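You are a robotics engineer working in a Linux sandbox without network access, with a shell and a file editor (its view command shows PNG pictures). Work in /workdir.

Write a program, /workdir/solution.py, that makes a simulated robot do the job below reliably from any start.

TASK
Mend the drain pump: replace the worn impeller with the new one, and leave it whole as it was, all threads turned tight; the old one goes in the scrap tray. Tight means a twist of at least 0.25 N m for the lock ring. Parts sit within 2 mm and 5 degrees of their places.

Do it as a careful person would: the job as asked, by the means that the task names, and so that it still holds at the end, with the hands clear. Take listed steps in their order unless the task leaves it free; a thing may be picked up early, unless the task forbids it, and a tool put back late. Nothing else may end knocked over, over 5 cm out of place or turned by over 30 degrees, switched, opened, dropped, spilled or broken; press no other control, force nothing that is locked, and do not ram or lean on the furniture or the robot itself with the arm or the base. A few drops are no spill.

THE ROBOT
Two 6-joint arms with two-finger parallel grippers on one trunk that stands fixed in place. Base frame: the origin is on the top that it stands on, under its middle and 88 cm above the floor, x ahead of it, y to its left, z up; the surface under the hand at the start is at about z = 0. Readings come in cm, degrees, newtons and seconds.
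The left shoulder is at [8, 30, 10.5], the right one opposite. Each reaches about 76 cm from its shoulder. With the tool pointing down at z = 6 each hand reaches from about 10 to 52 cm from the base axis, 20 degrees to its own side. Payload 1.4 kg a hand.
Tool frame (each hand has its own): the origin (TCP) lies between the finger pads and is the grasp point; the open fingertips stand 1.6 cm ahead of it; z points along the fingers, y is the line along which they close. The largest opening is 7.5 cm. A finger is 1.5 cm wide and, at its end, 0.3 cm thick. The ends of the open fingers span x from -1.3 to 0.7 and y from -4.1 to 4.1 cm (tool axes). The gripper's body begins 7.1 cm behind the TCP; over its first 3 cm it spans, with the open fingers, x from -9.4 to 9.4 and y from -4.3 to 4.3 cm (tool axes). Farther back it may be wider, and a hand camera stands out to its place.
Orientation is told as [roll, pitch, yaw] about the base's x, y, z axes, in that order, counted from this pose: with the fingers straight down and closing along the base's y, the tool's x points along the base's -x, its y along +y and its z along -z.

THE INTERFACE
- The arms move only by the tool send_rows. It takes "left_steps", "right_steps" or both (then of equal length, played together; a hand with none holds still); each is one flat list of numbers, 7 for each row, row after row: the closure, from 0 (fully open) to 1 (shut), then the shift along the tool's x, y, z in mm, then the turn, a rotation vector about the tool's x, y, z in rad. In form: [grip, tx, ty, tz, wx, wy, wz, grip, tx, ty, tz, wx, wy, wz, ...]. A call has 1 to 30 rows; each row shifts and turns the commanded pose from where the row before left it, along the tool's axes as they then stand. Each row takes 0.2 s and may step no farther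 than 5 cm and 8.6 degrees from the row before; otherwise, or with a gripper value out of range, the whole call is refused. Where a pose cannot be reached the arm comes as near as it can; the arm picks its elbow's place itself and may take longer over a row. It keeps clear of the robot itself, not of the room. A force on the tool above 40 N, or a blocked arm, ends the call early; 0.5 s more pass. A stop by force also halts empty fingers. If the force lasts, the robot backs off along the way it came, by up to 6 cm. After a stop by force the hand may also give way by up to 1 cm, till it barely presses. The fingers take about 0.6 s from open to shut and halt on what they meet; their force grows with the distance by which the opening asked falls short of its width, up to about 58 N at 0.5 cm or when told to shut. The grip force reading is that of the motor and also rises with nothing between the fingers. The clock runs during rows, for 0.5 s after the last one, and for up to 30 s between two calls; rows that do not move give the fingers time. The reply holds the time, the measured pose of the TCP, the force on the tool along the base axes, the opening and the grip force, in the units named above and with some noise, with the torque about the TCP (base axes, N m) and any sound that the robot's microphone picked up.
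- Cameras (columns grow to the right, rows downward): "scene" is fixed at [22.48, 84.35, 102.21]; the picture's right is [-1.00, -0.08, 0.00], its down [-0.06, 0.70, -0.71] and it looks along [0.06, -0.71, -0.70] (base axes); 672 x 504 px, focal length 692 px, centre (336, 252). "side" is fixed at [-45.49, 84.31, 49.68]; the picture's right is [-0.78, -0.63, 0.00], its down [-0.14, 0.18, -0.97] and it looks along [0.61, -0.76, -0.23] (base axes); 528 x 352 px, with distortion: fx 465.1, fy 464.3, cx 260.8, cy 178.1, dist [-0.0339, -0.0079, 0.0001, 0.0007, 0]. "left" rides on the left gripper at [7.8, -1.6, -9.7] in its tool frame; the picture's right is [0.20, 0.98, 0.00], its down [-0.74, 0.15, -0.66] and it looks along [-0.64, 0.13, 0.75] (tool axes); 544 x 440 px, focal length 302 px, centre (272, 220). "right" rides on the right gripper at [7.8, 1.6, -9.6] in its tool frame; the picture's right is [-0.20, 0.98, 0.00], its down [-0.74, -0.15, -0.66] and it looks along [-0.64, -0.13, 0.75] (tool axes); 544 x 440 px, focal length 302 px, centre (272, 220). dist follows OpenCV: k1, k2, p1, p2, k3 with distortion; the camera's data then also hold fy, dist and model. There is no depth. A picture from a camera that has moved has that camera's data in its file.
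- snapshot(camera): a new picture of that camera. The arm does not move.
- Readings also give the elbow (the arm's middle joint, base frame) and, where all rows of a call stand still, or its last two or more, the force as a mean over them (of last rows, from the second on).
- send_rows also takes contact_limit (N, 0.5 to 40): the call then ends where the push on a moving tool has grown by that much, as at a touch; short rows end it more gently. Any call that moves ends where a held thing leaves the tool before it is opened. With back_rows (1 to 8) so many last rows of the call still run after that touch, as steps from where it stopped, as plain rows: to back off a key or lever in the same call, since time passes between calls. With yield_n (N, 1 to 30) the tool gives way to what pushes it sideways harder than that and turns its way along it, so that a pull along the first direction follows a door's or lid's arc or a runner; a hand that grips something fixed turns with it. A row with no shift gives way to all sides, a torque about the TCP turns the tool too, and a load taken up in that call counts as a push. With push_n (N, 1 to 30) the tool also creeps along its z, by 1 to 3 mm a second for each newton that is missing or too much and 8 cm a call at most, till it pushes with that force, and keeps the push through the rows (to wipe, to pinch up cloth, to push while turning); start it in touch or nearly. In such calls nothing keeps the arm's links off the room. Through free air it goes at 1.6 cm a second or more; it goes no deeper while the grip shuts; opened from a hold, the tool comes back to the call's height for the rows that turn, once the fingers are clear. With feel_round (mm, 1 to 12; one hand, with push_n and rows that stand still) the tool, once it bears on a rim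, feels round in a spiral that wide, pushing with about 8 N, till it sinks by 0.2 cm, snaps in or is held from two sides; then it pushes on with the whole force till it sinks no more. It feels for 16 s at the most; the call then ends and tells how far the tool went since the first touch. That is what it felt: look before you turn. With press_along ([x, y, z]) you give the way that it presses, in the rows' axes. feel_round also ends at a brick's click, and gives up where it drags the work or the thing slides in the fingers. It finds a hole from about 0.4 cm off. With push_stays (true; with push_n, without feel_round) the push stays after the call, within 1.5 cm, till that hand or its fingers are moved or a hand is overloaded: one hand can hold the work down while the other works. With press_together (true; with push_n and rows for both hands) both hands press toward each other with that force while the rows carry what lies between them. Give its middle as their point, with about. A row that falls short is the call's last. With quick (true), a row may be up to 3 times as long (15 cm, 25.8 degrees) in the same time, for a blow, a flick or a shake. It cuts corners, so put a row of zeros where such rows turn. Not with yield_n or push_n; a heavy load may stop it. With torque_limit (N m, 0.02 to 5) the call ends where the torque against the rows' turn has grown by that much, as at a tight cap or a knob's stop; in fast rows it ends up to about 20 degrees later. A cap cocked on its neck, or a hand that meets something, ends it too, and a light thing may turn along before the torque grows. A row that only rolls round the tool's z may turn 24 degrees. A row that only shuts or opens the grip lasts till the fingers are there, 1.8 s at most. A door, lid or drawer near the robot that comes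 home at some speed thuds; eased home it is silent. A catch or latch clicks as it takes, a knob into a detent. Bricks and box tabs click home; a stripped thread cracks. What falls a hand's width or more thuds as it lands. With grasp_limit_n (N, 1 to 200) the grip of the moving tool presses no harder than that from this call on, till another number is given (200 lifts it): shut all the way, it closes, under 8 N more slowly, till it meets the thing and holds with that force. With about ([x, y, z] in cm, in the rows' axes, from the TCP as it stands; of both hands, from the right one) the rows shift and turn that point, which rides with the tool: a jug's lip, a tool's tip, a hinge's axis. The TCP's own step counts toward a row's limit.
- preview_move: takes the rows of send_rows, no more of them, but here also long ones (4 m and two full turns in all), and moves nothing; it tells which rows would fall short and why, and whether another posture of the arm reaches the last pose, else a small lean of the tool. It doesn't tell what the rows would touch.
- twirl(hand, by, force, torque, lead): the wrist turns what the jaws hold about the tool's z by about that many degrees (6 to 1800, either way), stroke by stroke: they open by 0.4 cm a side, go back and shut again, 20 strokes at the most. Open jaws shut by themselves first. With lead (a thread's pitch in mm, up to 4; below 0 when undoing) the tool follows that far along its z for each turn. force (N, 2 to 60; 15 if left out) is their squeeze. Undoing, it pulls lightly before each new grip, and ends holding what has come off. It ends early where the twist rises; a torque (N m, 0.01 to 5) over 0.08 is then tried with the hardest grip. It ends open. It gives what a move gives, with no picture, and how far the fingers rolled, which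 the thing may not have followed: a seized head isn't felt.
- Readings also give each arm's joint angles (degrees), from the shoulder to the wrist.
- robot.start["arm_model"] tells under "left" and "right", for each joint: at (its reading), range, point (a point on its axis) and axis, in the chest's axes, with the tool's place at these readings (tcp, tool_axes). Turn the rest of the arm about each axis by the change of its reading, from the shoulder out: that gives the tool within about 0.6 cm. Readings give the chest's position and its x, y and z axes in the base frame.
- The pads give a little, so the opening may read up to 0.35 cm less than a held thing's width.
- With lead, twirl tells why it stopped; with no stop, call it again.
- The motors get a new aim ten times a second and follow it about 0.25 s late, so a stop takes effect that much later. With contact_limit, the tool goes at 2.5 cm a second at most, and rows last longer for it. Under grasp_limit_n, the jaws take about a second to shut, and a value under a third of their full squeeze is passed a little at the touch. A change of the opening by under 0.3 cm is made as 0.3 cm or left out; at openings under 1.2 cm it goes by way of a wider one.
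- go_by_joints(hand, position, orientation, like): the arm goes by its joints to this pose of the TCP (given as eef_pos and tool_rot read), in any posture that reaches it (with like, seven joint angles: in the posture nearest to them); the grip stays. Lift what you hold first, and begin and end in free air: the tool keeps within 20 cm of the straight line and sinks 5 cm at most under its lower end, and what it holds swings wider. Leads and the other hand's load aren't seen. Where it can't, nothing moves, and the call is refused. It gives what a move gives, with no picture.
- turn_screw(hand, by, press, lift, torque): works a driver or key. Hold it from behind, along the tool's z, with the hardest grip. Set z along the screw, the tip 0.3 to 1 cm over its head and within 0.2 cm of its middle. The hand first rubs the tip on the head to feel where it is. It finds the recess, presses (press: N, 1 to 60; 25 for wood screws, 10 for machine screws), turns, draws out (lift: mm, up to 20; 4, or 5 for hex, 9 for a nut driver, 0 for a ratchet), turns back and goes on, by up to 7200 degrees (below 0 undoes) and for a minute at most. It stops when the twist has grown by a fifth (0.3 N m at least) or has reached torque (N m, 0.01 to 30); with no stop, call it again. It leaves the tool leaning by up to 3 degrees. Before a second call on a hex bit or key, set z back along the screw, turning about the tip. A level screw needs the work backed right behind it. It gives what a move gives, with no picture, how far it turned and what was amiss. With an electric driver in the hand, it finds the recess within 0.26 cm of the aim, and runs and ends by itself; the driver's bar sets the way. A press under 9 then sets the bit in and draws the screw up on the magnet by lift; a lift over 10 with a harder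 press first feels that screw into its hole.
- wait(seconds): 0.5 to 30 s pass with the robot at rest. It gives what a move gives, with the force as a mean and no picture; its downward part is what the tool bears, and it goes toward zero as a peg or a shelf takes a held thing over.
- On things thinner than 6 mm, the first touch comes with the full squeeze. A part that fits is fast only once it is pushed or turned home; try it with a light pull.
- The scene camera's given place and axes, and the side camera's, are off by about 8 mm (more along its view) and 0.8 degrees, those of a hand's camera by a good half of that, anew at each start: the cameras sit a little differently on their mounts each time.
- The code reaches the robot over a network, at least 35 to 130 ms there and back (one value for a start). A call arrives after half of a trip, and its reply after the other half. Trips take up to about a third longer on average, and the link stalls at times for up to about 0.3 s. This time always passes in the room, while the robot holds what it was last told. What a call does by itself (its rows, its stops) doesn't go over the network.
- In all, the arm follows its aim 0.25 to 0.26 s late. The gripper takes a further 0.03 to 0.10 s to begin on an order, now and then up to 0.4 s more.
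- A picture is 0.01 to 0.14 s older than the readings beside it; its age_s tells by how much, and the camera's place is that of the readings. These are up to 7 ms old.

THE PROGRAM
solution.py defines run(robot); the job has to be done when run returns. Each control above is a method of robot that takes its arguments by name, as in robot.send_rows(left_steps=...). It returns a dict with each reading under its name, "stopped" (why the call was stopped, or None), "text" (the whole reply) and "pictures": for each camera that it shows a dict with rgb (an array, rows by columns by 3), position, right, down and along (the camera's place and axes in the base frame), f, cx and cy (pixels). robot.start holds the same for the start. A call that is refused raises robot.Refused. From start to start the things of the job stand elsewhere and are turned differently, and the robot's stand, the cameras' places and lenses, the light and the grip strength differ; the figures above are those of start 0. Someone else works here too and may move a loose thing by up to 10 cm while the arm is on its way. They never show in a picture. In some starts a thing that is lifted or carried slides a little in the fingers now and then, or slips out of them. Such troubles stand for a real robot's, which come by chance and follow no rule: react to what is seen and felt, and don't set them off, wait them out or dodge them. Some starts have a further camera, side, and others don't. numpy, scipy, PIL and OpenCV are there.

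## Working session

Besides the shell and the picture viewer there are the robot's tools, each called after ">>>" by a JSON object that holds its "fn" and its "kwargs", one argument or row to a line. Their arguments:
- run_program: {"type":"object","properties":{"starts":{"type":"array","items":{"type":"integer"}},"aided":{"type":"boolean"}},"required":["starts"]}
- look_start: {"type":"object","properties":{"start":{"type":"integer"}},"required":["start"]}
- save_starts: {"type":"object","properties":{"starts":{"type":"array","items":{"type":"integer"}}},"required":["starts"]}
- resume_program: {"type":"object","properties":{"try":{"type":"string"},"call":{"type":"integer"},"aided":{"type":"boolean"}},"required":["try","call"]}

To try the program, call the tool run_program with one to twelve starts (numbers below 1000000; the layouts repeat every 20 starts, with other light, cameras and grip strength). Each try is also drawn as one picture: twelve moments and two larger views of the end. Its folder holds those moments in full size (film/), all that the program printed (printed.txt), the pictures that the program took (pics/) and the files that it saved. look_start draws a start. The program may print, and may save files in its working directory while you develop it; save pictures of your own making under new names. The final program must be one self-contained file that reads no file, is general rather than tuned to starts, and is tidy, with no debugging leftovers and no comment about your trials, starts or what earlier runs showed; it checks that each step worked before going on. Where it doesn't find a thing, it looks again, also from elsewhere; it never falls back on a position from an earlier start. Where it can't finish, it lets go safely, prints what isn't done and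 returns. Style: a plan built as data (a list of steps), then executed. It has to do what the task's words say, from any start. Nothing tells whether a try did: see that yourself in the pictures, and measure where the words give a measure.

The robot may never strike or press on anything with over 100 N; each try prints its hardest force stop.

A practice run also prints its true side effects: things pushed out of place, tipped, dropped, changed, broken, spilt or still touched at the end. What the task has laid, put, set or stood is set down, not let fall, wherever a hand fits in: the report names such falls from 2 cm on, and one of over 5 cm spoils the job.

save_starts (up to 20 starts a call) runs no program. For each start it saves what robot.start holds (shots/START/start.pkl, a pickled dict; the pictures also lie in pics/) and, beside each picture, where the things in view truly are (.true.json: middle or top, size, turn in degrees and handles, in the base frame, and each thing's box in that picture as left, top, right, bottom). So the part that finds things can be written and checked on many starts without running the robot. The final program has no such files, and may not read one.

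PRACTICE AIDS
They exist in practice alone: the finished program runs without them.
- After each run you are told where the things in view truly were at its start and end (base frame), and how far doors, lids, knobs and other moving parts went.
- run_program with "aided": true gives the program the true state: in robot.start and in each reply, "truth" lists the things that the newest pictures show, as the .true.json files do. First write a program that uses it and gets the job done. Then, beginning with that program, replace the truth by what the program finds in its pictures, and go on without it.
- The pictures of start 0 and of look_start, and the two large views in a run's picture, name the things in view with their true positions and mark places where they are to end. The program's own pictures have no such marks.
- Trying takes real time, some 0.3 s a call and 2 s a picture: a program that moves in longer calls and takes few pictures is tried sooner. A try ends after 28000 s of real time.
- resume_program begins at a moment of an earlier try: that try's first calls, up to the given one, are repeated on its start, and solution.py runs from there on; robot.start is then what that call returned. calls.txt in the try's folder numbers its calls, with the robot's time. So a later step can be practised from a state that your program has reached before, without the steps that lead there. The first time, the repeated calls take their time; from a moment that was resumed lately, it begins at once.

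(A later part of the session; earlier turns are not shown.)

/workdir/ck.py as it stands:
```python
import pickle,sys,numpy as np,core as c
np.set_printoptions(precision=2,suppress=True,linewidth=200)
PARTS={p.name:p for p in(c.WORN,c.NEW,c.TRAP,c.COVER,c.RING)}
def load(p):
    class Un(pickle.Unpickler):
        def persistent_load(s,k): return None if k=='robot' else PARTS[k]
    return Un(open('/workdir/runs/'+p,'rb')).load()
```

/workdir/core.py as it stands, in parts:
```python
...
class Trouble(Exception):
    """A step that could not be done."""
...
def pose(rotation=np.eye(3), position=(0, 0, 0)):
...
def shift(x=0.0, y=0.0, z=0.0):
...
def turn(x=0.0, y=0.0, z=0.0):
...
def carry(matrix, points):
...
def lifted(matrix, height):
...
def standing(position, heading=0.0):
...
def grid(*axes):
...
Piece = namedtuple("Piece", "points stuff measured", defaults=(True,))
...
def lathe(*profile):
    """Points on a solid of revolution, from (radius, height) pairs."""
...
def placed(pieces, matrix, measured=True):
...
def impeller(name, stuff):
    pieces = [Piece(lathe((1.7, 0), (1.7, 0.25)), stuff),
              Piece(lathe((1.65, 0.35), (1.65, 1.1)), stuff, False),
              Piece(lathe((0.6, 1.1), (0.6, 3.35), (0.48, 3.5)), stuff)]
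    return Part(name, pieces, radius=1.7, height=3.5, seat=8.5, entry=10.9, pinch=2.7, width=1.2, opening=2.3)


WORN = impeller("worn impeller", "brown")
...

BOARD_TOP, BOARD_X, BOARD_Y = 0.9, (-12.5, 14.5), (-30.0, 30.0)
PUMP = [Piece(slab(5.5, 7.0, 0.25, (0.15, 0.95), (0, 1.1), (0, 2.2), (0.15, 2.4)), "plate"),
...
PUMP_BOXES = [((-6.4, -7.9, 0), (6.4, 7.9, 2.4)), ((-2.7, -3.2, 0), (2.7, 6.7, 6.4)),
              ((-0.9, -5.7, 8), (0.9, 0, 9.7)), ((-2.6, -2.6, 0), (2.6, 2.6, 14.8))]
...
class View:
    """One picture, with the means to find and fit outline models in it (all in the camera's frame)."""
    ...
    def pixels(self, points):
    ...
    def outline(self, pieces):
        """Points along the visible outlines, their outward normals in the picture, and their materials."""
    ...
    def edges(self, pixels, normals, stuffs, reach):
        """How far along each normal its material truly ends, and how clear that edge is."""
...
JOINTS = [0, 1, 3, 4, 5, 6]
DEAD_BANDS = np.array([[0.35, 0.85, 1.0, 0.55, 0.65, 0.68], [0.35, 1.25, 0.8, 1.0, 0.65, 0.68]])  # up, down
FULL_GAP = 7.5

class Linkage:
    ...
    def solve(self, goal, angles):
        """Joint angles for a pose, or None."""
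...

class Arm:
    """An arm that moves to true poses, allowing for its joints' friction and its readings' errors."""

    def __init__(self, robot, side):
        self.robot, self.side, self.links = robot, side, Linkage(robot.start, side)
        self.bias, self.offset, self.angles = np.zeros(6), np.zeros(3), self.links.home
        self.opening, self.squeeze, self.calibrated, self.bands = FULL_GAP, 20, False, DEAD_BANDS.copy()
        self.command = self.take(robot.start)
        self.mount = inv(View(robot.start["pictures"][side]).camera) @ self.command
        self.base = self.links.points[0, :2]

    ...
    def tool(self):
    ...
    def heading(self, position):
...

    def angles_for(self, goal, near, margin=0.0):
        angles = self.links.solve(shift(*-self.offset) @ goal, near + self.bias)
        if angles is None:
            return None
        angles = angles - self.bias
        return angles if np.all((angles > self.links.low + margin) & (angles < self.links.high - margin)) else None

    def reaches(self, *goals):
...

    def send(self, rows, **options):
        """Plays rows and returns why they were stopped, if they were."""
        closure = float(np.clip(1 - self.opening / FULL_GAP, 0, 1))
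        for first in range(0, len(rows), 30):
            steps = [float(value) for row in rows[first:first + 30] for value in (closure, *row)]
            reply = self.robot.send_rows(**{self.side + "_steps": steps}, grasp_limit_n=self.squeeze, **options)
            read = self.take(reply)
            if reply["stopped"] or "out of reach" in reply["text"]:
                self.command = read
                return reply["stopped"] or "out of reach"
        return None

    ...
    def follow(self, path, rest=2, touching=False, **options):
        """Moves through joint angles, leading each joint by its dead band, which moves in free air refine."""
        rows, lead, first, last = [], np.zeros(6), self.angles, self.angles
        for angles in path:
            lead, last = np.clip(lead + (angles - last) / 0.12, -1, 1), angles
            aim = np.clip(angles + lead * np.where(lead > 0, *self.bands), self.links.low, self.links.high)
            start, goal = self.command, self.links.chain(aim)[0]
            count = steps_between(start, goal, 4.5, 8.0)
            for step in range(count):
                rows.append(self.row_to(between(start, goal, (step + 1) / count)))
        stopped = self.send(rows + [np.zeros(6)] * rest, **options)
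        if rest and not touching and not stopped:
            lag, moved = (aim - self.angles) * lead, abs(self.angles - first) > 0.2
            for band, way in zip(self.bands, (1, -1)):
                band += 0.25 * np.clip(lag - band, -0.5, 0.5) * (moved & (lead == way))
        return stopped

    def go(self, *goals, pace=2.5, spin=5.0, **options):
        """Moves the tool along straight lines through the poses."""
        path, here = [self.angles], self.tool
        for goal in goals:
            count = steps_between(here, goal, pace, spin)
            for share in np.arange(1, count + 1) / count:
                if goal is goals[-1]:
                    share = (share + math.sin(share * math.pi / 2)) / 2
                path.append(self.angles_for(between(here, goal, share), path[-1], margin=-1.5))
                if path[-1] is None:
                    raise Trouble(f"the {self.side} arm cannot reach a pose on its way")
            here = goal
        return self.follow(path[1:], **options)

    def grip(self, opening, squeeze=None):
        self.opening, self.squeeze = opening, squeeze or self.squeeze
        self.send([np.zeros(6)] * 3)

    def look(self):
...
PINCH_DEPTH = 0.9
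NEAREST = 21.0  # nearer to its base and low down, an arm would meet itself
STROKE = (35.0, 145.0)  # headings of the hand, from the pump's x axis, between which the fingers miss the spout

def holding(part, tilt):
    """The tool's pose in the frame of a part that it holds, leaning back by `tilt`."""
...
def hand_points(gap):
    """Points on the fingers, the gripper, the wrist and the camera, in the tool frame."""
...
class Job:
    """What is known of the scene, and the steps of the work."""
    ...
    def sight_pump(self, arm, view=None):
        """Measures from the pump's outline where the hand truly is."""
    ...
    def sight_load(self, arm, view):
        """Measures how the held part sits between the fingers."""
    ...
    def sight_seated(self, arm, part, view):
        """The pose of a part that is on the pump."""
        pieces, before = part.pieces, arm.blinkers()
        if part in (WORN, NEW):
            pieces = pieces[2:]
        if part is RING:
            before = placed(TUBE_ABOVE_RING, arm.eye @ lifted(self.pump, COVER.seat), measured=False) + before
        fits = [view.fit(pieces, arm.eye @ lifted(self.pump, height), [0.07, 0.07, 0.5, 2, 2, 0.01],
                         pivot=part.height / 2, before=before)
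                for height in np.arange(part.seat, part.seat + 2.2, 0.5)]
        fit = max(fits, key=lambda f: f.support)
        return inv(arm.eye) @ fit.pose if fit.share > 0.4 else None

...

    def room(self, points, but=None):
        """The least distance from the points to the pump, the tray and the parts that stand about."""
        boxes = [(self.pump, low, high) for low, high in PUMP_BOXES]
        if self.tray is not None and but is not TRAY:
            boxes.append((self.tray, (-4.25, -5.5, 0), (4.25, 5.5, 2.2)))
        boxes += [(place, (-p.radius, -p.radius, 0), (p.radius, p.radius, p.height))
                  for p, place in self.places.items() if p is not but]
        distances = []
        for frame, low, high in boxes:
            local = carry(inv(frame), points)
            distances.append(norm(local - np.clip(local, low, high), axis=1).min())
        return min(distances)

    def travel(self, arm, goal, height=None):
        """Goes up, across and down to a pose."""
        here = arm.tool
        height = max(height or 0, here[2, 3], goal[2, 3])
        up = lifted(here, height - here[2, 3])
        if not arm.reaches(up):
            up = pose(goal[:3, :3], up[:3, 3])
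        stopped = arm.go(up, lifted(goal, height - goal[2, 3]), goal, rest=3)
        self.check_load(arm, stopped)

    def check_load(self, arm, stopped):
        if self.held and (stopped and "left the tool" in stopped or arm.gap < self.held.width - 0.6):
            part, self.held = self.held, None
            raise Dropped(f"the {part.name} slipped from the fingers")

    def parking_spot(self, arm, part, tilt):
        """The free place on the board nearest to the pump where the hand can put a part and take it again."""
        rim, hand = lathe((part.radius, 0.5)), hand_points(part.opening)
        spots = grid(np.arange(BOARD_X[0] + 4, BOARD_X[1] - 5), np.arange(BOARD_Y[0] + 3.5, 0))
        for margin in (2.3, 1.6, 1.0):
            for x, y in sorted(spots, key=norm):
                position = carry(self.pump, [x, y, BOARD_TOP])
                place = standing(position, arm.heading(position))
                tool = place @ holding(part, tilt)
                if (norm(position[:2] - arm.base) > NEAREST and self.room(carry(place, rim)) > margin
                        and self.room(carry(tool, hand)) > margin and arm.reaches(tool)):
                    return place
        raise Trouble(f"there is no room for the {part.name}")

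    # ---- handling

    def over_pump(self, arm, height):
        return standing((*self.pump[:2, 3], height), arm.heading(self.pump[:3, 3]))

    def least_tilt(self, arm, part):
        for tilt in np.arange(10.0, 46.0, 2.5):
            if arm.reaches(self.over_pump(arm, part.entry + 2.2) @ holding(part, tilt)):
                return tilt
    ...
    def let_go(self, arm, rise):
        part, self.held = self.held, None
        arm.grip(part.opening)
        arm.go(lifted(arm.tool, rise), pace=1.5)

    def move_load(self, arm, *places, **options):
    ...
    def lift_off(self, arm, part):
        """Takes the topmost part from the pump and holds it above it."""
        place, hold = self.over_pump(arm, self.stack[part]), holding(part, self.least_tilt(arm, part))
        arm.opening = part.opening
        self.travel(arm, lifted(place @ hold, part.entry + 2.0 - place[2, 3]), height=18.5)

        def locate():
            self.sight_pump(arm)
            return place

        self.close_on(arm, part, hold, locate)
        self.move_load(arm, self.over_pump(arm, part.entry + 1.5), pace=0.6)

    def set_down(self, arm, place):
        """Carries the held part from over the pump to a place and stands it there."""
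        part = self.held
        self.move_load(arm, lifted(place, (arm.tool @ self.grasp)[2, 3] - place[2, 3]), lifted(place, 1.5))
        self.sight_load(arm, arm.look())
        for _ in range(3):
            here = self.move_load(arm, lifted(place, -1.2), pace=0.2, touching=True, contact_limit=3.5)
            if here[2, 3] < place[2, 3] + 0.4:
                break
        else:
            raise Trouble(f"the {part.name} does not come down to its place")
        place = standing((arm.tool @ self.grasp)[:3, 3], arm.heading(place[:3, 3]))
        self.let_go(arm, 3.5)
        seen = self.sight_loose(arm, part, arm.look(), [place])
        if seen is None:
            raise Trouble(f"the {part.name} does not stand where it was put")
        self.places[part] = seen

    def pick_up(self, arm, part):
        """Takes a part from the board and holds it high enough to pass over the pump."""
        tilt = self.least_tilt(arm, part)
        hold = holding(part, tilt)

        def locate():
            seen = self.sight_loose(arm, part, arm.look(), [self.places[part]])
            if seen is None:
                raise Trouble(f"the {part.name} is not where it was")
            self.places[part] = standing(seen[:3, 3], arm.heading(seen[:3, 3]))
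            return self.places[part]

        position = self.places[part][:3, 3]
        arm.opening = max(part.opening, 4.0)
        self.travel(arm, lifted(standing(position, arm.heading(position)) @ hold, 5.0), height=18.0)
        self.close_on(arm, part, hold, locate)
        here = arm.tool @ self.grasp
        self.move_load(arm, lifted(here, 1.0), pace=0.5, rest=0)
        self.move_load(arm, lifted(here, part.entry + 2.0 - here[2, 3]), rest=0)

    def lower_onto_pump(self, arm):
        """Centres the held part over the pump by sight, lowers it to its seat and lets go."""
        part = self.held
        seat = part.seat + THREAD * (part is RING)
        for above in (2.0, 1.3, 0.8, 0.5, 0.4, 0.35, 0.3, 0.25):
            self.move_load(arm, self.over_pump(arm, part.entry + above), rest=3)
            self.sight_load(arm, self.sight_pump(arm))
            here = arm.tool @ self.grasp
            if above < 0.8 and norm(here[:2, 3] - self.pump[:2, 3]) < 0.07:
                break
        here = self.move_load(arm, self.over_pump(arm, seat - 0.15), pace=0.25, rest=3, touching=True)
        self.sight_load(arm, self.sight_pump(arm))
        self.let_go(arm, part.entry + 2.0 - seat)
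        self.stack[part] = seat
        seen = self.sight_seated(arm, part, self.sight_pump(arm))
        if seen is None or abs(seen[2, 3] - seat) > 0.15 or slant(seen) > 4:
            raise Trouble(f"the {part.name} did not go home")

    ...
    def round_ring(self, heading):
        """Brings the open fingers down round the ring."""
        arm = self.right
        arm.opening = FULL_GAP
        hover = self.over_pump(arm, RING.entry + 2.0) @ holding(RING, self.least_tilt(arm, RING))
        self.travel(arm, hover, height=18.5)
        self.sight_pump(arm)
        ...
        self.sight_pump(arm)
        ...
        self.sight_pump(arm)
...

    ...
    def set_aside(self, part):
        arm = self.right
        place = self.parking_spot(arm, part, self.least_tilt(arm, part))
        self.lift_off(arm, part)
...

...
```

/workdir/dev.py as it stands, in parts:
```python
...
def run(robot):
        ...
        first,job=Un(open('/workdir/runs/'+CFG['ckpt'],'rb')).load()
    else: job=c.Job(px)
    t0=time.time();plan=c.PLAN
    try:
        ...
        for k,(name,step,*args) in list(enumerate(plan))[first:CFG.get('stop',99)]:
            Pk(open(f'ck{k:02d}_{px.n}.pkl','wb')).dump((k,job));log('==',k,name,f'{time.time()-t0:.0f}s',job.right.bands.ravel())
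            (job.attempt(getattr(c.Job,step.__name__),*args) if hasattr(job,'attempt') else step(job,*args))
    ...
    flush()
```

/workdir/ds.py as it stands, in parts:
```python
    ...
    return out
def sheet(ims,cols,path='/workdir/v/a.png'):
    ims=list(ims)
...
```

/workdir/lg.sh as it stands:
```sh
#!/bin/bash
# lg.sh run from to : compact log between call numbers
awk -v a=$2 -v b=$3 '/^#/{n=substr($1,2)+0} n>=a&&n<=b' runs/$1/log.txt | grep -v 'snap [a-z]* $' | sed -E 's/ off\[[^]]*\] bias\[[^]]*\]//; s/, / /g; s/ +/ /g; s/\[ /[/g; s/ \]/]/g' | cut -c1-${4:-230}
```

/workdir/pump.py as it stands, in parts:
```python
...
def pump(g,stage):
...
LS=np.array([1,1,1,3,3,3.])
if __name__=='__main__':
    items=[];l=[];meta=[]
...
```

```bash
cd /workdir && python - <<'E'
s=open('core.py').read()
a=s.index('    def room(self');b=s.index('    def travel(')
s=s[:a]+'''    def room(self, points, but=None):
        """The least distance from the points to the things that stand about and to the bounds of the board."""
        boxes = [(self.pump, low, high) for low, high in PUMP_BOXES]
        boxes += [(shift(*arm.base), (-5.5, -5.5, 0), (5.5, 5.5, 25)) for arm in (self.right, self.left)]
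        if self.tray is not None and but is not WORN:
            boxes.append((self.tray, (-4.25, -5.5, 0), (4.25, 5.5, 2.2)))
        boxes += [(place, (-p.radius, -p.radius, 0), (p.radius, p.radius, p.height))
                  for p, place in self.places.items() if p is not but]
        x, y, z = carry(inv(self.pump), points).T
        distances = [(BOARD_X[1] + 2.5 + 0.45 * z - x).min(), (BOARD_Y[1] + 2 - abs(y)).min()]
        for frame, low, high in boxes:
            local = carry(inv(frame), points)
            distances.append(norm(local - np.clip(local, low, high), axis=1).min())
        return min(distances)

'''+s[b:]
a=s.index('    def parking_spot(');b=s.index('    # ---- handling')
s=s[:a]+'''    def best_place(self, arm, part, tilt, positions, least):
        """Of the positions for a part, the one that suits the hand best, turned as the hand should come to it."""
        hold, rim = holding(part, tilt), lathe((part.radius, 0.5))
        hand, rated = carry(hold, hand_points(part.opening)), []
        for position in positions:
            free = min(self.room(position + rim, but=part), 2.5)
            for swing in (0, -30, 30, -60, 60) * (free > least):
                place = standing(position, arm.heading(position) + swing)
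                room = min(free, self.room(carry(place, hand), but=part))
                if room > least:
                    rated.append((room - 0.04 * norm(position - self.pump[:3, 3]) - abs(swing) / 100, place))
        for _, place in sorted(rated, key=lambda pair: -pair[0]):
            if arm.reaches(place @ hold, lifted(place @ hold, part.entry + 1)):
                return place
        raise Trouble(f"the {arm.side} hand has no room for the {part.name}")

    def parking_spot(self, arm, part):
        spots = grid(np.arange(BOARD_X[0] + 3.5, BOARD_X[1] - 3), np.arange(-24, 18), [BOARD_TOP])
        return self.best_place(arm, part, self.least_tilt(arm, part), carry(self.pump, spots), least=0.8)

'''+s[b:]
s=s.replace("NEAREST = 21.0  # nearer to its base and low down, an arm would meet itself\n","")
s=s.replace("self.parking_spot(arm, part, self.least_tilt(arm, part))","self.parking_spot(arm, part)")
s=s.replace("""        place = standing((arm.tool @ self.grasp)[:3, 3], arm.heading(place[:3, 3]))
""","""        place = pose(place[:3, :3], (arm.tool @ self.grasp)[:3, 3])
""")
s=s.replace("""            self.places[part] = standing(seen[:3, 3], arm.heading(seen[:3, 3]))
            return self.places[part]

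        position = self.places[part][:3, 3]
        arm.opening = max(part.opening, 4.0)
        self.travel(arm, lifted(standing(position, arm.heading(position)) @ hold, 5.0), height=18.0)
""","""            self.places[part] = pose(place[:3, :3], seen[:3, 3])
            return self.places[part]

        place = self.best_place(arm, part, tilt, [self.places[part][:3, 3]], least=0.0)
        arm.opening = max(part.opening, 4.0)
        self.travel(arm, lifted(place @ hold, 5.0), height=18.0)
""")
s=s.replace("for swing in (0, -30, 30, -60, 60) * (free > least):","for swing in (0, -30, 30, -60, 60) if free > least else ():")
open('core.py','w').write(s)
E
cat > t9.py <<'E'
import ck,core as c,numpy as np,time
k,j=ck.load('014_start3/ck04_56.pkl');arm=j.right
for px,py in((32,-10),(32,-5),(27,-5)):
    j.pump=c.standing((px,py,0),0);j.tray=c.standing((px+7,py-20,.9),0);j.places={c.NEW:c.standing((30,py+15,.9))}
    for p in(c.RING,c.COVER,c.TRAP):
        t0=time.time();t=j.least_tilt(arm,p);pl=j.parking_spot(arm,p)
        r=j.room(c.carry(pl@c.holding(p,t),c.hand_points(p.opening)));j.places[p]=pl
        print((px,py),p.name,t,pl[:2,3]-[px,py],np.linalg.norm(pl[:2,3]-arm.base).round(1),'swing',round(np.degrees(np.arctan2(pl[1,0],pl[0,0]))-arm.heading(pl[:3,3])),round(r,1),round(time.time()-t0,1))
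E
python t9.py; echo '{"stop":8}' > devcfg.json
```

```text
(32, -10) lock ring 10.0 [ -3. -16.] 23.3 swing 0 3.0 0.7
(32, -10) inlet cover 10.0 [-9. 12.] 36.2 swing 0 2.1 0.9
(32, -10) coin trap 10.0 [ 10. -10.] 37.4 swing 0 1.8 1.3
(32, -5) lock ring 12.5 [ -3. -17.] 24.4 swing 0 2.7 0.7
(32, -5) inlet cover 10.0 [ -9. -11.] 22.0 swing 0 1.7 1.8
(32, -5) coin trap 10.0 [-9. 12.] 40.7 swing 0 2.4 0.7
(27, -5) lock ring 10.0 [ -2. -14.] 21.9 swing -30 1.9 1.3
(27, -5) inlet cover 10.0 [ 10. -10.] 34.4 swing 0 1.6 1.6
(27, -5) coin trap 10.0 [-6. 13.] 40.8 swing 0 3.5 0.7
```

```bash
cd /workdir && python - <<'E'
s=open('core.py').read()
s=s.replace("""                    rated.append((room - 0.04 * norm(position - self.pump[:3, 3]) - abs(swing) / 100, place))""","""                    way = norm(position - self.pump[:3, 3]) + norm(position[:2] - arm.base)
                    rated.append((room - way / 25 - abs(swing) / 100, place))""")
open('core.py','w').write(s)
E
python t9.py; echo '{"stop":9}' > devcfg.json
```

```text
(32, -10) lock ring 10.0 [ -5. -16.] 21.4 swing 0 2.6 0.7
(32, -10) inlet cover 10.0 [-9. 12.] 36.2 swing 0 2.1 0.6
(32, -10) coin trap 10.0 [ -2. -23.] 24.2 swing 0 1.9 0.7
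(32, -5) lock ring 12.5 [ -4. -17.] 23.4 swing 0 2.7 0.8
(32, -5) inlet cover 10.0 [ -9. -11.] 22.0 swing 0 1.4 0.7
(32, -5) coin trap 10.0 [-9. 12.] 40.7 swing 0 2.4 0.7
(27, -5) lock ring 10.0 [ -2. -14.] 21.9 swing -30 1.9 0.9
(27, -5) inlet cover 10.0 [ -1. -22.] 20.2 swing 0 1.6 1.0
(27, -5) coin trap 10.0 [-9. 12.] 38.9 swing 0 2.8 0.8
```

>>> {"fn": "run_program", "kwargs": {
  "starts": [3,8],
  "aided": true
}}

```text
start 3: the program ran to its end; ended at 213 s after 119 calls; force stops 0; side effects: none; picture: runs/020_start3/film.png
truly, at the start (base frame, cm): coin trap middle [32.0, -5.0, 11.6], turned -90.0 degrees; inlet cover middle [32.0, -5.0, 13.0], turned -90.0 degrees; new impeller middle [30.3, 11.4, 2.7], turned -39.0 degrees; lock ring middle [32.0, -5.0, 11.0], turned -90.0 degrees; scrap top [39.0, -25.0, 1.3], turned -90.0 degrees; scrap tray middle [39.0, -25.0, 2.0], turned -90.0 degrees; wringer crank middle [34.5, 47.0, 14.5], turned to 0.0 degrees (shut 0.0, open 360.0); scrubbing brush middle [55.0, -35.0, 2.0], turned -165.0 degrees; wringer top roller middle [33.0, 47.0, 19.9], turned to -0.0 degrees (shut 0.0, open 360.0); crank washer crank middle [25.0, -41.0, 21.9], turned to -0.0 degrees (shut 0.0, open 360.0); drain pump middle [32.0, -5.0, 5.9], turned -90.0 degrees; pump board middle [33.0, -5.0, 1.0], turned -90.0 degrees; soap bar middle [58.0, -49.0, 1.7], turned -110.0 degrees; pump leaflet middle [57.0, -5.0, 14.3], turned -90.0 degrees; drawer unit top drawer middle [46.2, -47.0, -14.3], slid to 0.0 (shut 0.0, open 42.0); crank washer middle [25.0, -62.2, 12.0], turned 90.0 degrees
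truly, at the end (base frame, cm): coin trap middle [41.7, -15.4, 2.2], turned -111.0 degrees; inlet cover middle [22.8, -16.0, 2.7], turned -92.0 degrees; new impeller middle [30.3, 11.4, 2.7], turned -39.0 degrees; lock ring middle [28.5, -22.0, 1.9], turned -74.0 degrees; worn impeller middle [32.0, -5.0, 10.3], turned -90.0 degrees; scrap top [39.0, -25.0, 1.3], turned -90.0 degrees; crank washer crank middle [25.0, -41.0, 21.9], turned to -0.0 degrees (shut 0.0, open 360.0); scrap tray middle [39.0, -25.0, 2.0], turned -90.0 degrees; wringer top roller middle [33.0, 47.0, 19.9], turned to -0.0 degrees (shut 0.0, open 360.0); wringer crank middle [34.5, 47.0, 14.5], turned to 0.0 degrees (shut 0.0, open 360.0); drain pump middle [32.0, -5.0, 5.9], turned -90.0 degrees; pump board middle [33.0, -5.0, 1.0], turned -90.0 degrees; scrubbing brush middle [55.0, -35.0, 2.0], turned -165.0 degrees; pump leaflet middle [57.0, -5.0, 14.3], turned -90.0 degrees; crank washer middle [25.0, -62.2, 12.0], turned 90.0 degrees; soap bar middle [58.0, -49.0, 1.7], turned -110.0 degrees
truly, parts that move: wringer crank turns from 0 (shut) to 360 (open) degrees: 0 at the start, 0 to 0 on the way, 0 at the end; wringer top roller turns from 0 (shut) to 360 (open) degrees: -0 at the start, -0 to -0 on the way, -0 at the end; crank washer crank turns from 0 (shut) to 360 (open) degrees: -0 at the start, -0 to -0 on the way, -0 at the end; drawer unit top drawer slides from 0 (shut) to 420 (open) mm: 0 at the start, 0 to 0 on the way, 0 at the end
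FAILED 119 Trouble('the right arm cannot reach a pose on its way')

start 8: the program ran to its end; ended at 21 s after 10 calls; force stops 0; side effects: none; picture: runs/020_start8/film.png
truly, at the start (base frame, cm): coin trap middle [27.0, -5.0, 11.6], turned -90.0 degrees; inlet cover middle [27.0, -5.0, 13.0], turned -90.0 degrees; new impeller middle [29.1, 16.5, 2.7], turned -153.0 degrees; lock ring middle [27.0, -5.0, 11.0], turned -90.0 degrees; scrap top [34.0, -25.0, 1.3], turned -90.0 degrees; scrap tray middle [34.0, -25.0, 2.0], turned -90.0 degrees; scrubbing brush middle [50.0, -35.0, 2.0], turned -165.0 degrees; wringer crank middle [29.5, 47.0, 14.5], turned to 0.0 degrees (shut 0.0, open 360.0); wringer top roller middle [28.0, 47.0, 19.9], turned to -0.0 degrees (shut 0.0, open 360.0); crank washer crank middle [20.0, -41.0, 21.9], turned to -0.0 degrees (shut 0.0, open 360.0); soap bar middle [53.0, -49.0, 1.7], turned -110.0 degrees; pump leaflet middle [52.7, -6.0, 14.3], turned -89.0 degrees; drain pump middle [27.0, -5.0, 5.9], turned -90.0 degrees; pump board middle [28.0, -5.0, 1.0], turned -90.0 degrees; crank washer middle [20.0, -62.2, 12.0], turned 90.0 degrees; crank washer paddle middle [20.0, -63.0, 5.2], turned to -0.0 degrees (shut 0.0, open 360.0)
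truly, at the end (base frame, cm): coin trap middle [27.0, -5.0, 11.6], turned -90.0 degrees; inlet cover middle [27.0, -5.0, 13.0], turned -90.0 degrees; new impeller middle [29.1, 16.5, 2.7], turned -153.0 degrees; lock ring middle [27.0, -5.0, 11.0], turned -90.0 degrees; scrap top [34.0, -25.0, 1.3], turned -90.0 degrees; crank washer crank middle [20.0, -41.0, 21.9], turned to -0.0 degrees (shut 0.0, open 360.0); scrap tray middle [34.0, -25.0, 2.0], turned -90.0 degrees; drain pump middle [27.0, -5.0, 5.9], turned -90.0 degrees; pump board middle [28.0, -5.0, 1.0], turned -90.0 degrees; scrubbing brush middle [50.0, -35.0, 2.0], turned -165.0 degrees; pump leaflet middle [52.7, -6.0, 14.3], turned -89.0 degrees; wringer top roller middle [28.0, 47.0, 19.9], turned to -0.0 degrees (shut 0.0, open 360.0); wringer crank middle [29.5, 47.0, 14.5], turned to 0.0 degrees (shut 0.0, open 360.0); crank washer middle [20.0, -62.2, 12.0], turned 90.0 degrees; soap bar middle [53.0, -49.0, 1.7], turned -110.0 degrees; crank washer paddle middle [20.0, -63.0, 5.2], turned to -0.0 degrees (shut 0.0, open 360.0)
truly, parts that move: wringer crank turns from 0 (shut) to 360 (open) degrees: 0 at the start, 0 to 0 on the way, 0 at the end; wringer top roller turns from 0 (shut) to 360 (open) degrees: -0 at the start, -0 to -0 on the way, -0 at the end; crank washer crank turns from 0 (shut) to 360 (open) degrees: -0 at the start, -0 to -0 on the way, -0 at the end; crank washer paddle turns from 0 (shut) to 360 (open) degrees: -0 at the start, -0 to -0 on the way, -0 at the end
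FAILED 10 Trouble('the new impeller was not found')
```

```bash
cd /workdir && ./lg.sh 020_start3 50 130 210 | grep -v -E 'sight_pump|close_on/go' | grep -v File | head -60; ./lg.sh 020_start8 0 12 200 | grep -v -E 'File|\^'
```

```text
#50 t114 r grip n3 p[31.97 -5.96 12.36] F[3.2 2.0 0.9] T[-0.02 0.04 0.0] g7.49/0.0 
#51 t120 r undo_ring/swing/go n24 p[32.02 -5.66 12.76] F[0.2 -0.1 0.4] T[0.01 0.0 0.0] g7.49/0.2 
 sight_seated [0.06 0.02 10.43] ax[-0.2 0.4]
#53 t121 r undo_ring/stroke/go n3 p[31.92 -5.52 12.75] F[-1.2 -1.1 -1.4] T[0.01 -0.02 0.03] g7.49/0.0 
#54 t123 r grip n3 p[31.91 -5.5 12.75] F[-1.6 -0.7 0.8] T[0.03 -0.04 0.02] g5.72/33.6 
#55 t128 r stroke/swing/go n24 p[31.93 -5.83 12.52] F[1.6 1.6 3.1] T[0.08 -0.01 -0.07] g5.72/33.5 R[32.0 -5.0 11.6]y-50t0 
#56 t130 r grip n3 p[31.94 -5.81 12.51] F[1.5 2.7 0.5] T[-0.01 0.06 -0.05] g7.51/0.1 
#57 t135 r undo_ring/swing/go n24 p[32.02 -5.59 12.85] F[0.1 1.1 0.6] T[0.08 0.01 0.03] g7.51/0.0 
 sight_seated [0.09 0.02 10.5] ax[0.2 0.8]
== 4 set the lock ring aside 295s [0.33 0.93 1.02 0.57 0.57 0.82 0.23 0.99 0.81 1.04 0.65 0.68]
#59 t138 r lift_off/travel/go n9 p[31.88 -5.78 18.52] F[4.4 2.9 2.6] T[-0.03 0.05 -0.06] g7.51/0.0 
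#69 t147 r grip n3 p[31.74 -5.63 12.69] F[0.5 0.2 0.0] T[0.02 -0.01 0.08] g5.83/16.6 
 sight_load sup59 sh0.54 grasp[0.17 0.01 2.14] pitch-13.1 at[0.05 0.02 10.55] ax[0.3 0.5]
#71 t150 r lift_off/move_load/go n12 p[31.78 -5.74 18.31] F[-2.9 -2.1 -2.7] T[0.0 -0.04 -0.02] g5.83/16.3 T[32.1 -5.0 11.6]y-89t0 C[32.1 -4.9 13.0]y-89t0 R[32.0 -5.0 17.3]y-50t1 
#72 t153 r set_down/move_load/go n15 p[28.05 -22.13 4.52] F[-0.1 0.9 1.6] T[-0.05 0.08 -0.04] g5.83/16.3 R[28.5 -22.0 3.7]y-74t1 
 sight_load sup97 sh0.87 grasp[0.17 -0.01 2.11] pitch-13.1 at[-3.86 -16.89 2.41] ax[0.1 0.3]
#74 t156 r set_down/move_load/go n16 p[28.14 -22.13 2.76] F[-1.4 1.6 0.9] T[-0.08 0.0 -0.06] g5.83/15.5 R[28.5 -22.0 1.9]y-74t0 stopped in row 10 : the force on the tool changed by as much as was asked; the com
#75 t158 r grip n3 p[28.15 -22.15 2.76] F[-0.8 0.4 0.0] T[-0.03 -0.04 -0.04] g7.51/0.2 
#76 t159 r set_down/let_go/go n5 p[28.02 -22.38 6.23] F[-0.8 0.8 -2.1] T[-0.02 -0.03 -0.06] g7.51/0.1 
 sight_loose lock ring [28.04 -22.36 0.57] ax[0.3 0.5] sup120 sh0.92
== 5 set the inlet cover aside 336s [0.38 0.94 0.86 0.6 0.55 0.82 0.23 1.16 0.96 1.06 0.59 0.64]
#78 t164 r lift_off/travel/go n17 p[31.57 -5.53 18.49] F[2.2 2.4 1.9] T[-0.03 0.02 -0.03] g5.0/0.1 
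#89 t174 r grip n3 p[31.9 -5.6 13.87] F[-0.7 -0.6 -0.5] T[0.01 -0.01 0.07] g3.1/16.7 T[32.0 -4.9 11.6]y-90t0 C[32.0 -4.9 13.0]y-89t0 
 sight_load sup82 sh0.60 grasp[0.24 -0.04 2.48] pitch-7.7 at[-0.04 0.01 11.41] ax[-1.8 -1.3]
#91 t176 r lift_off/move_load/go n7 p[31.82 -5.7 16.92] F[-3.5 -2.1 -2.6] T[0.02 -0.05 -0.07] g3.1/16.5 T[32.0 -4.9 11.6]y-89t0 C[31.9 -5.0 16.1]y-89t2 
#92 t179 r set_down/move_load/go n13 p[22.53 -16.31 4.97] F[1.0 -0.8 1.7] T[0.0 0.05 0.03] g3.1/16.8 C[22.9 -16.0 4.2]y-92t2 
 sight_load sup101 sh0.74 grasp[0.15 -0.02 2.71] pitch-8.9 at[-9.46 -10.76 2.26] ax[1.3 0.5]
#94 t181 r set_down/move_load/go n15 p[22.45 -16.31 3.52] F[1.9 0.1 1.3] T[-0.02 -0.03 0.03] g3.1/16.4 C[22.9 -16.0 2.8]y-92t2 stopped in row 9 : the force on the tool changed by as much as was asked; the comma
#95 t183 r grip n3 p[22.44 -16.31 3.52] F[1.4 -0.1 0.8] T[-0.02 0.02 0.0] g5.0/0.0 C[22.8 -16.0 2.7]y-92t0 
#96 t184 r set_down/let_go/go n5 p[22.32 -16.43 6.88] F[0.6 -0.3 -2.5] T[0.05 -0.01 0.05] g5.0/0.0 
#97 snap right W[32.0 -5.0 10.3]y-90t0
 sight_loose inlet cover [22.32 -16.24 0.79] ax[-0.7 -0.3] sup137 sh0.85
== 6 set the coin trap aside 383s [0.43 1.29 0.46 0.77 0.67 0.82 0.02 0.98 1.21 1.07 0.47 0.39]
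#98 t189 r lift_off/travel/go n16 p[31.91 -5.51 15.37] F[3.0 2.7 2.7] T[-0.04 0.07 0.03] g4.1/0.1 
#109 t198 r grip n3 p[31.74 -5.6 12.99] F[-0.6 0.1 -0.3] T[-0.05 0.01 -0.04] g2.32/16.1 T[32.0 -4.9 11.6]y-89t0 
 sight_load sup76 sh0.88 grasp[0.27 0.01 2.57] pitch-9.4 at[-0.06 -0. 10.41] ax[-0.3 -0.4]
#111 t200 r lift_off/move_load/go n6 p[31.75 -5.58 14.72] F[-2.7 -1.4 -1.9] T[0.05 -0.03 0.03] g2.32/16.6 T[32.0 -4.9 13.4]y-89t1 
#112 t203 r set_down/move_load/go n12 p[41.48 -15.66 5.06] F[0.7 0.1 0.8] T[-0.05 0.07 0.02] g2.32/16.2 T[41.8 -15.3 3.9]y-111t0 
 sight_load sup70 sh0.82 grasp[0.15 0.01 2.75] pitch-8.9 at[9.62 -10.4 2.31] ax[-0.8 0.]
#114 t206 r set_down/move_load/go n16 p[41.41 -15.68 3.46] F[0.3 0.1 0.8] T[0.0 0.01 0.03] g2.32/16.5 T[41.7 -15.4 2.2]y-111t0 stopped in row 11 : the force on the tool changed by as much as was asked; the comm
#115 t207 r grip n3 p[41.41 -15.68 3.46] F[0.4 -1.0 0.5] T[-0.02 -0.03 0.0] g4.21/0.1 
#116 t209 r set_down/let_go/go n5 p[41.38 -15.62 6.75] F[-0.4 -0.3 -1.4] T[0.02 -0.04 0.01] g4.21/0.1 
 sight_loose coin trap [41.28 -15.86 0.74] ax[0.1 0.3] sup82 sh0.89
== 7 put the worn impeller in the scrap tray 423s [0.38 1.4 0.1 0.91 0.67 0.82 0.02 1.18 1.37 0.7 0.45 0.39]
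#118 t213 r survey/travel/go n17 p[28.43 -26.44 20.44] F[1.4 1.4 2.2] T[-0.01 -0.01 -0.04] g7.51/0.0 
 find_tray [38.49 -25.94 0.26] ax[0.5 0.]
Traceback (most recent call last):
core.Trouble: the right arm cannot reach a pose on its way

== 0 find the pump 0s [0.35 0.85 1. 0.55 0.65 0.68 0.35 1.25 0.8 1. 0.65 0.68]
#1 t6 r survey/travel/go n25 p[20.51 -13.78 22.18] F[2.0 1.0 1.1] T[-0.04 0.04 0.04] g7.49/0.1 T[27.0 -5.0 11.6]y-90t0 C[27.0 -5.0 13.0]y-90t0 N[29.1 16.5 2.7]y-153t0 R[27.0 -5.0 11.0]y-90t0 P[27.0 -5
== 1 find the scrap tray 7s [0.28 0.85 0.96 0.55 0.61 0.64 0.35 1.12 0.8 1. 0.65 0.68]
#3 t9 r survey/travel/go n13 p[27.65 -26.94 19.7] F[2.5 1.0 3.6] T[-0.01 0.06 0.03] g7.49/0.0 
== 2 find the new impeller 11s [0.28 0.85 0.87 0.55 0.61 0.64 0.31 1.04 0.8 1. 0.65 0.68]
#5 t15 l survey/travel/go n22 p[22.66 15.92 19.14] F[1.7 -1.8 1.6] T[-0.05 -0.02 -0.07] g7.49/0.2 
 sight_loose new impeller None sup12 sh0.85
#7 t18 l survey/travel/go n10 p[26.73 22.46 18.76] F[0.5 -0.9 2.5] T[0.02 0.05 -0.02] g7.49/0.1 
 sight_loose new impeller None sup13 sh0.92
#9 t21 l survey/travel/go n12 p[18.77 12.05 18.7] F[-0.7 2.4 -2.9] T[0.03 -0.02 0.02] g7.49/0.1 
 sight_loose new impeller None sup13 sh0.93
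Traceback (most recent call last):
core.Trouble: the new impeller was not found
```

```bash
cd /workdir && cat > sf.py <<'E'
#!/usr/bin/env python
"""sf.py run n[:fitidx] ... [--crop x0,y0,x1,y1] [--sc s] [--cols c] [--raw] : pictures with the model outlines of a fit (default: best)"""
import sys,pickle,numpy as np,cv2,core as c
np.set_printoptions(precision=2,suppress=True,linewidth=200)
def load(run,n):
    d=pickle.load(open(f'/workdir/runs/{run}/fits/{int(n):03d}.pkl','rb'))
    v=c.View.__new__(c.View);v.rgb=d['rgb'].astype(np.float32)/255;v.size=np.array(v.rgb.shape[1::-1]);v.focal=d['focal'];v.centre=d['centre'];v.camera=d['camera'];v.maps={}
    return v,d
def draw(v,fits,sc=1.5,crop=None):
    im=cv2.resize((v.rgb[...,::-1]**0.8*255).astype(np.uint8),None,fx=sc,fy=sc,interpolation=cv2.INTER_CUBIC)
    for pieces,guess,spread,pivot,behind,before,reach,f in fits:
        P,N,S=v.outline([*behind,*c.placed(pieces,f.pose),*before])
        if len(P)<2: continue
        px=v.pixels(P);m,t=v.edges(px,N,S,2.5)
        for p,mm,tt in zip(px,m,t):
            cv2.circle(im,tuple(np.round(((p+.5)*sc-.5)*16).astype(int)),14,(0,255,0) if tt>.3 and abs(mm)<1.2 else (0,0,255) if tt>.3 else (255,0,255),-1,cv2.LINE_AA,4)
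    if crop: im=im[int(crop[1]*sc):int(crop[3]*sc),int(crop[0]*sc):int(crop[2]*sc)]
    return np.ascontiguousarray(im)
def sheet(ims,cols,path='/workdir/v/a.png'):
    while len(ims)%cols: ims.append(ims[0]*0)
    cv2.imwrite(path,np.vstack([np.hstack(ims[i:i+cols]) for i in range(0,len(ims),cols)]))
if __name__=='__main__':
    a=sys.argv[1:];opt=lambda k,d:(a.pop(a.index(k)+1),a.remove(k))[0] if k in a else d
    crop=opt('--crop',None);crop=crop and list(map(int,crop.split(',')));sc=float(opt('--sc',1));cols=int(opt('--cols',2));raw='--raw' in a and not a.remove('--raw')
    ims=[]
    for s in a:
        if '_start' in s: run=s;continue
        n,*i=s.split(':');v,d=load(run,n);F=d['fits']
        if i: F=[F[int(k)] for k in i[0].split(',')]
        else:
            g={}
            for f in F: g.setdefault((len(f[0]),f[0][0].stuff),[]).append(f)
            F=[max(x,key=lambda f:f[-1].support*f[-1].share) for x in g.values()]
        print(n,[(f[0][0].stuff,round(f[-1].support),round(f[-1].share,2)) for f in F])
        im=draw(v,[] if raw else F,sc,crop);cv2.putText(im,n,(4,14),0,.5,(0,255,255),1);ims.append(im)
    sheet(ims,min(cols,len(ims)))
E
python sf.py 020_start8 6 8 10 --cols 3 --sc 0.9
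```

```text
6 [('dark', 146, 0.81), ('white', 12, 0.85)]
8 [('white', 13, 0.92)]
10 [('white', 13, 0.93)]
```

View /workdir/v/a.png

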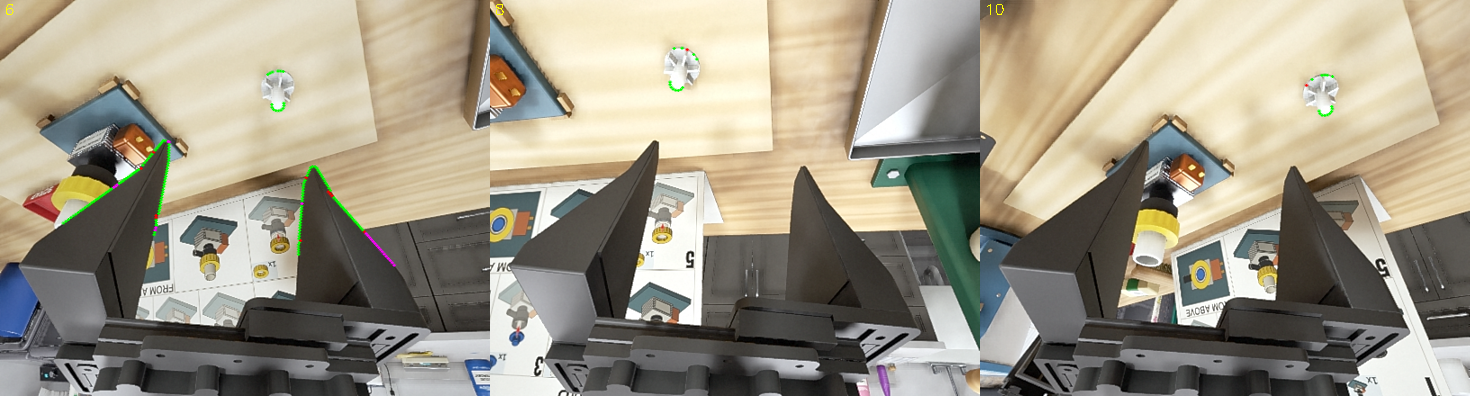

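```bash
cd /workdir && python - <<'E'
s=open('core.py').read()
def rep(a,b):
    global s
    assert s.count(a)==1,(s.count(a),a)
    s=s.replace(a,b)
def cut(a,b,new):
    global s
    i=s.index(a);j=s.index(b,i);s=s[:i]+new+s[j:]
rep('''              Piece(lathe((1.65, 0.35), (1.65, 1.1)), stuff, False),
              Piece(lathe((0.6, 1.1),''','''              Piece(lathe((0.6, 0.25),''')
rep("pieces = pieces[2:]","pieces = pieces[1:]")
cut('DEAD_BANDS = ','FULL_GAP = 7.5','')
rep('''class Arm:
''','''class Friction:
    """How far the joints trail their aims: for each an offset and a dead band, learnt by a Kalman filter."""

    def __init__(self):
        self.state = np.c_[np.zeros(6), [0.3, 1.05, 0.95, 0.85, 0.6, 0.7]]
        self.doubt = np.tile(np.diag([0.0, 0.2 ** 2]), (6, 1, 1))
        self.restart()

    def restart(self):
        self.state[:, 0] = [0.0, -0.15, 0.0, -0.15, 0.0, 0.0]
        self.doubt = self.doubt * np.diag([0, 1]) + np.diag([0.4 ** 2, 0])

    def lag(self, way):
        return self.state[:, 0] + way * self.state[:, 1]

    def learn(self, way, lag, moved):
        self.doubt = self.doubt + np.diag([0.04 ** 2, 0.015 ** 2])
        terms = np.c_[np.ones(6), way]
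        shared = np.einsum("jab,jb->ja", self.doubt, terms)
        gain = shared * (moved / ((shared * terms).sum(1) + 0.22 ** 2))[:, None]
        self.state += gain * np.clip(lag - self.lag(way), -0.8, 0.8)[:, None]
        self.doubt -= gain[:, :, None] * shared[:, None, :]


class Arm:
''')
rep("self.opening, self.squeeze, self.calibrated, self.bands = FULL_GAP, 20, False, DEAD_BANDS.copy()","self.opening, self.squeeze, self.calibrated, self.friction = FULL_GAP, 20, False, Friction()")
rep('''                self.command = read
''','''                self.command = read
                self.friction.restart()
''')
rep("angles + lead * np.where(lead > 0, *self.bands)","angles + self.friction.lag(lead)")
cut("            lag, moved = (aim","        return stopped\n\n    def go","""            moved = (abs(self.angles - first) > 0.2) & (abs(lead) == 1)
            self.friction.learn(lead, self.links.solve(self.command, aim) - self.angles, moved)
""")
cut("    def angles_for(","    def send(",'''    def angles_for(self, goal, near):
        angles = self.links.solve(shift(*-self.offset) @ goal, near + self.bias)
        return None if angles is None else angles - self.bias

    def reaches(self, *goals, margin=3.0):
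        solutions = [self.angles_for(goal, self.links.home) for goal in goals]
        return all(angles is not None and np.all((angles > self.links.low + margin)
                                                 & (angles < self.links.high - margin)) for angles in solutions)

    def aloft(self, tool, height):
        """The pose raised to a height, leaning back as little as the arm needs to get there."""
        raised = lifted(tool, max(0.0, height - tool[2, 3]))
        frame = standing(raised[:3, 3], self.heading(raised[:3, 3]))
        for lean in np.arange(0, 45, 2.5):
            leaning = frame @ turn(y=-lean) @ inv(frame) @ raised
            if self.reaches(leaning, margin=1.0):
                return leaning
        return raised

''')
rep('''        path, here = [self.angles], self.tool
''','''        if not self.reaches(goals[-1], margin=-1.5):
            raise Trouble(f"a pose is out of the {self.side} arm's reach")
        path, here = [self.angles], self.tool
''')
rep(", path[-1], margin=-1.5))",", path[-1]))")
rep('''    def grip(self''','''    def relax(self):
        """Stops pressing: aims at where the arm is."""
        self.follow([self.angles], rest=0)

    def grip(self''')
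cut("    def travel(","    def check_load",'''    def travel(self, arm, goal):
        """Goes up, across and down to a pose, high enough for the hand and its load to pass over the pump."""
        top = max([RIM] + [height + part.height for part, height in self.stack.items()])
        height = top + 1.5 + (self.grasp[2, 3] + 0.3 if self.held else 1.8)
        stopped = arm.go(arm.aloft(arm.tool, height), arm.aloft(goal, height), goal, rest=3)
        self.check_load(arm, stopped)

''')
rep("BOARD_TOP, BOARD_X","RIM = 10.9\nBOARD_TOP, BOARD_X")
rep(", part.entry + 2.0 - place[2, 3]), height=18.5)",", part.entry + 2.0 - place[2, 3]))")
rep("lifted(place @ hold, 5.0), height=18.0)","lifted(place @ hold, 5.0))")
rep("hover, height=18.5)","hover)")
cut("        self.move_load(arm, lifted(place, (arm.tool","        place = pose(place[:3, :3], (arm.tool",'''        self.travel(arm, lifted(place, 1.5) @ inv(self.grasp))
        self.sight_load(arm, arm.look())
        here = self.move_load(arm, lifted(place, 0.2), pace=0.5)
        for _ in range(5):
            before, here = here, self.move_load(arm, lifted(place, here[2, 3] - place[2, 3] - 0.5), pace=0.25,
                                                touching=True)
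            if before[2, 3] - here[2, 3] < 0.15:
                break
        if abs(here[2, 3] - place[2, 3]) > 0.7:
            raise Trouble(f"the {part.name} does not come down to its place")
''')
rep('''        arm.grip(part.opening)
        arm.go(lifted(arm.tool, rise), pace=1.5)''','''        arm.relax()
        arm.grip(part.opening)
        arm.go(lifted(arm.tool, rise), pace=1.5)''')
cut("        self.move_load(arm, lifted(here, 1.0), pace=0.5, rest=0)","    def lower_onto_pump",'''        self.move_load(arm, lifted(here, 1.0), pace=0.5, rest=0)

''')
rep('''        for above in (2.0, 1.3, 0.8,''','''        self.travel(arm, self.over_pump(arm, part.entry + 2.0) @ inv(self.grasp))
        self.sight_load(arm, self.sight_pump(arm))
        for above in (1.3, 0.8,''')
open('core.py','w').write(s)
s=open('dev.py').read()
rep("job.right.bands.ravel())","job.right.friction.state.T.ravel())")
rep("    else: job=c.Job(px)\n","""        for a in(job.left,job.right):
            if not hasattr(a,'friction'): a.friction=c.Friction()
    else: job=c.Job(px)
""")
open('dev.py','w').write(s)
E
ls runs/020_start3/ck07*; echo '{"stop":9,"ckpt":"020_start3/ck07_117.pkl","call":117}' > devcfg.json; python t9.py | tail -3
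```

```text
runs/020_start3/ck07_117.pkl
(27, -5) lock ring 10.0 [ -2. -14.] 21.9 swing -30 1.9 0.8
(27, -5) inlet cover 10.0 [ -1. -22.] 20.2 swing 0 1.6 0.9
(27, -5) coin trap 10.0 [-9. 12.] 38.9 swing 0 2.8 0.6
```

>>> {"fn": "resume_program", "kwargs": {
  "try": "020_start3",
  "call": 117,
  "aided": true
}}

```text
start 3: the program ran to its end; ended at 274 s after 55 calls; force stops 0; side effects: none; picture: runs/021_start3/film.png
truly, at the start (base frame, cm): coin trap middle [32.0, -5.0, 11.6], turned -90.0 degrees; inlet cover middle [32.0, -5.0, 13.0], turned -90.0 degrees; new impeller middle [30.3, 11.4, 2.7], turned -39.0 degrees; lock ring middle [32.0, -5.0, 11.0], turned -90.0 degrees; scrap top [39.0, -25.0, 1.3], turned -90.0 degrees; scrap tray middle [39.0, -25.0, 2.0], turned -90.0 degrees; wringer crank middle [34.5, 47.0, 14.5], turned to 0.0 degrees (shut 0.0, open 360.0); scrubbing brush middle [55.0, -35.0, 2.0], turned -165.0 degrees; wringer top roller middle [33.0, 47.0, 19.9], turned to -0.0 degrees (shut 0.0, open 360.0); crank washer crank middle [25.0, -41.0, 21.9], turned to -0.0 degrees (shut 0.0, open 360.0); drain pump middle [32.0, -5.0, 5.9], turned -90.0 degrees; pump board middle [33.0, -5.0, 1.0], turned -90.0 degrees; soap bar middle [58.0, -49.0, 1.7], turned -110.0 degrees; pump leaflet middle [57.0, -5.0, 14.3], turned -90.0 degrees; drawer unit top drawer middle [46.2, -47.0, -14.3], slid to 0.0 (shut 0.0, open 42.0); crank washer middle [25.0, -62.2, 12.0], turned 90.0 degrees
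truly, at the end (base frame, cm): coin trap middle [41.7, -15.4, 2.2], turned -111.0 degrees; inlet cover middle [22.8, -16.0, 2.7], turned -92.0 degrees; new impeller middle [32.0, -5.0, 10.4], turned -53.0 degrees; lock ring middle [28.5, -22.0, 1.9], turned -74.0 degrees; worn impeller middle [39.3, -25.5, 3.1], turned -127.0 degrees; scrap top [39.0, -25.0, 1.3], turned -90.0 degrees; scrap tray middle [39.0, -25.0, 2.0], turned -90.0 degrees; drain pump middle [32.0, -5.0, 5.9], turned -90.0 degrees; pump board middle [33.0, -5.0, 1.0], turned -90.0 degrees; scrubbing brush middle [55.0, -35.0, 2.0], turned -165.0 degrees; crank washer crank middle [25.0, -41.0, 21.9], turned to -0.0 degrees (shut 0.0, open 360.0); pump leaflet middle [57.0, -5.0, 14.3], turned -90.0 degrees; soap bar middle [58.0, -49.0, 1.7], turned -110.0 degrees; drawer unit top drawer middle [46.2, -47.0, -14.3], slid to 0.0 (shut 0.0, open 42.0); crank washer middle [25.0, -62.2, 12.0], turned 90.0 degrees
truly, parts that move: wringer crank turns from 0 (shut) to 360 (open) degrees: 0 at the start, 0 to 0 on the way, 0 at the end; wringer top roller turns from 0 (shut) to 360 (open) degrees: -0 at the start, -0 to -0 on the way, -0 at the end; crank washer crank turns from 0 (shut) to 360 (open) degrees: -0 at the start, -0 to -0 on the way, -0 at the end; drawer unit top drawer slides from 0 (shut) to 420 (open) mm: 0 at the start, 0 to 0 on the way, 0 at the end
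FAILED 172 Trouble('the new impeller did not go home')
```

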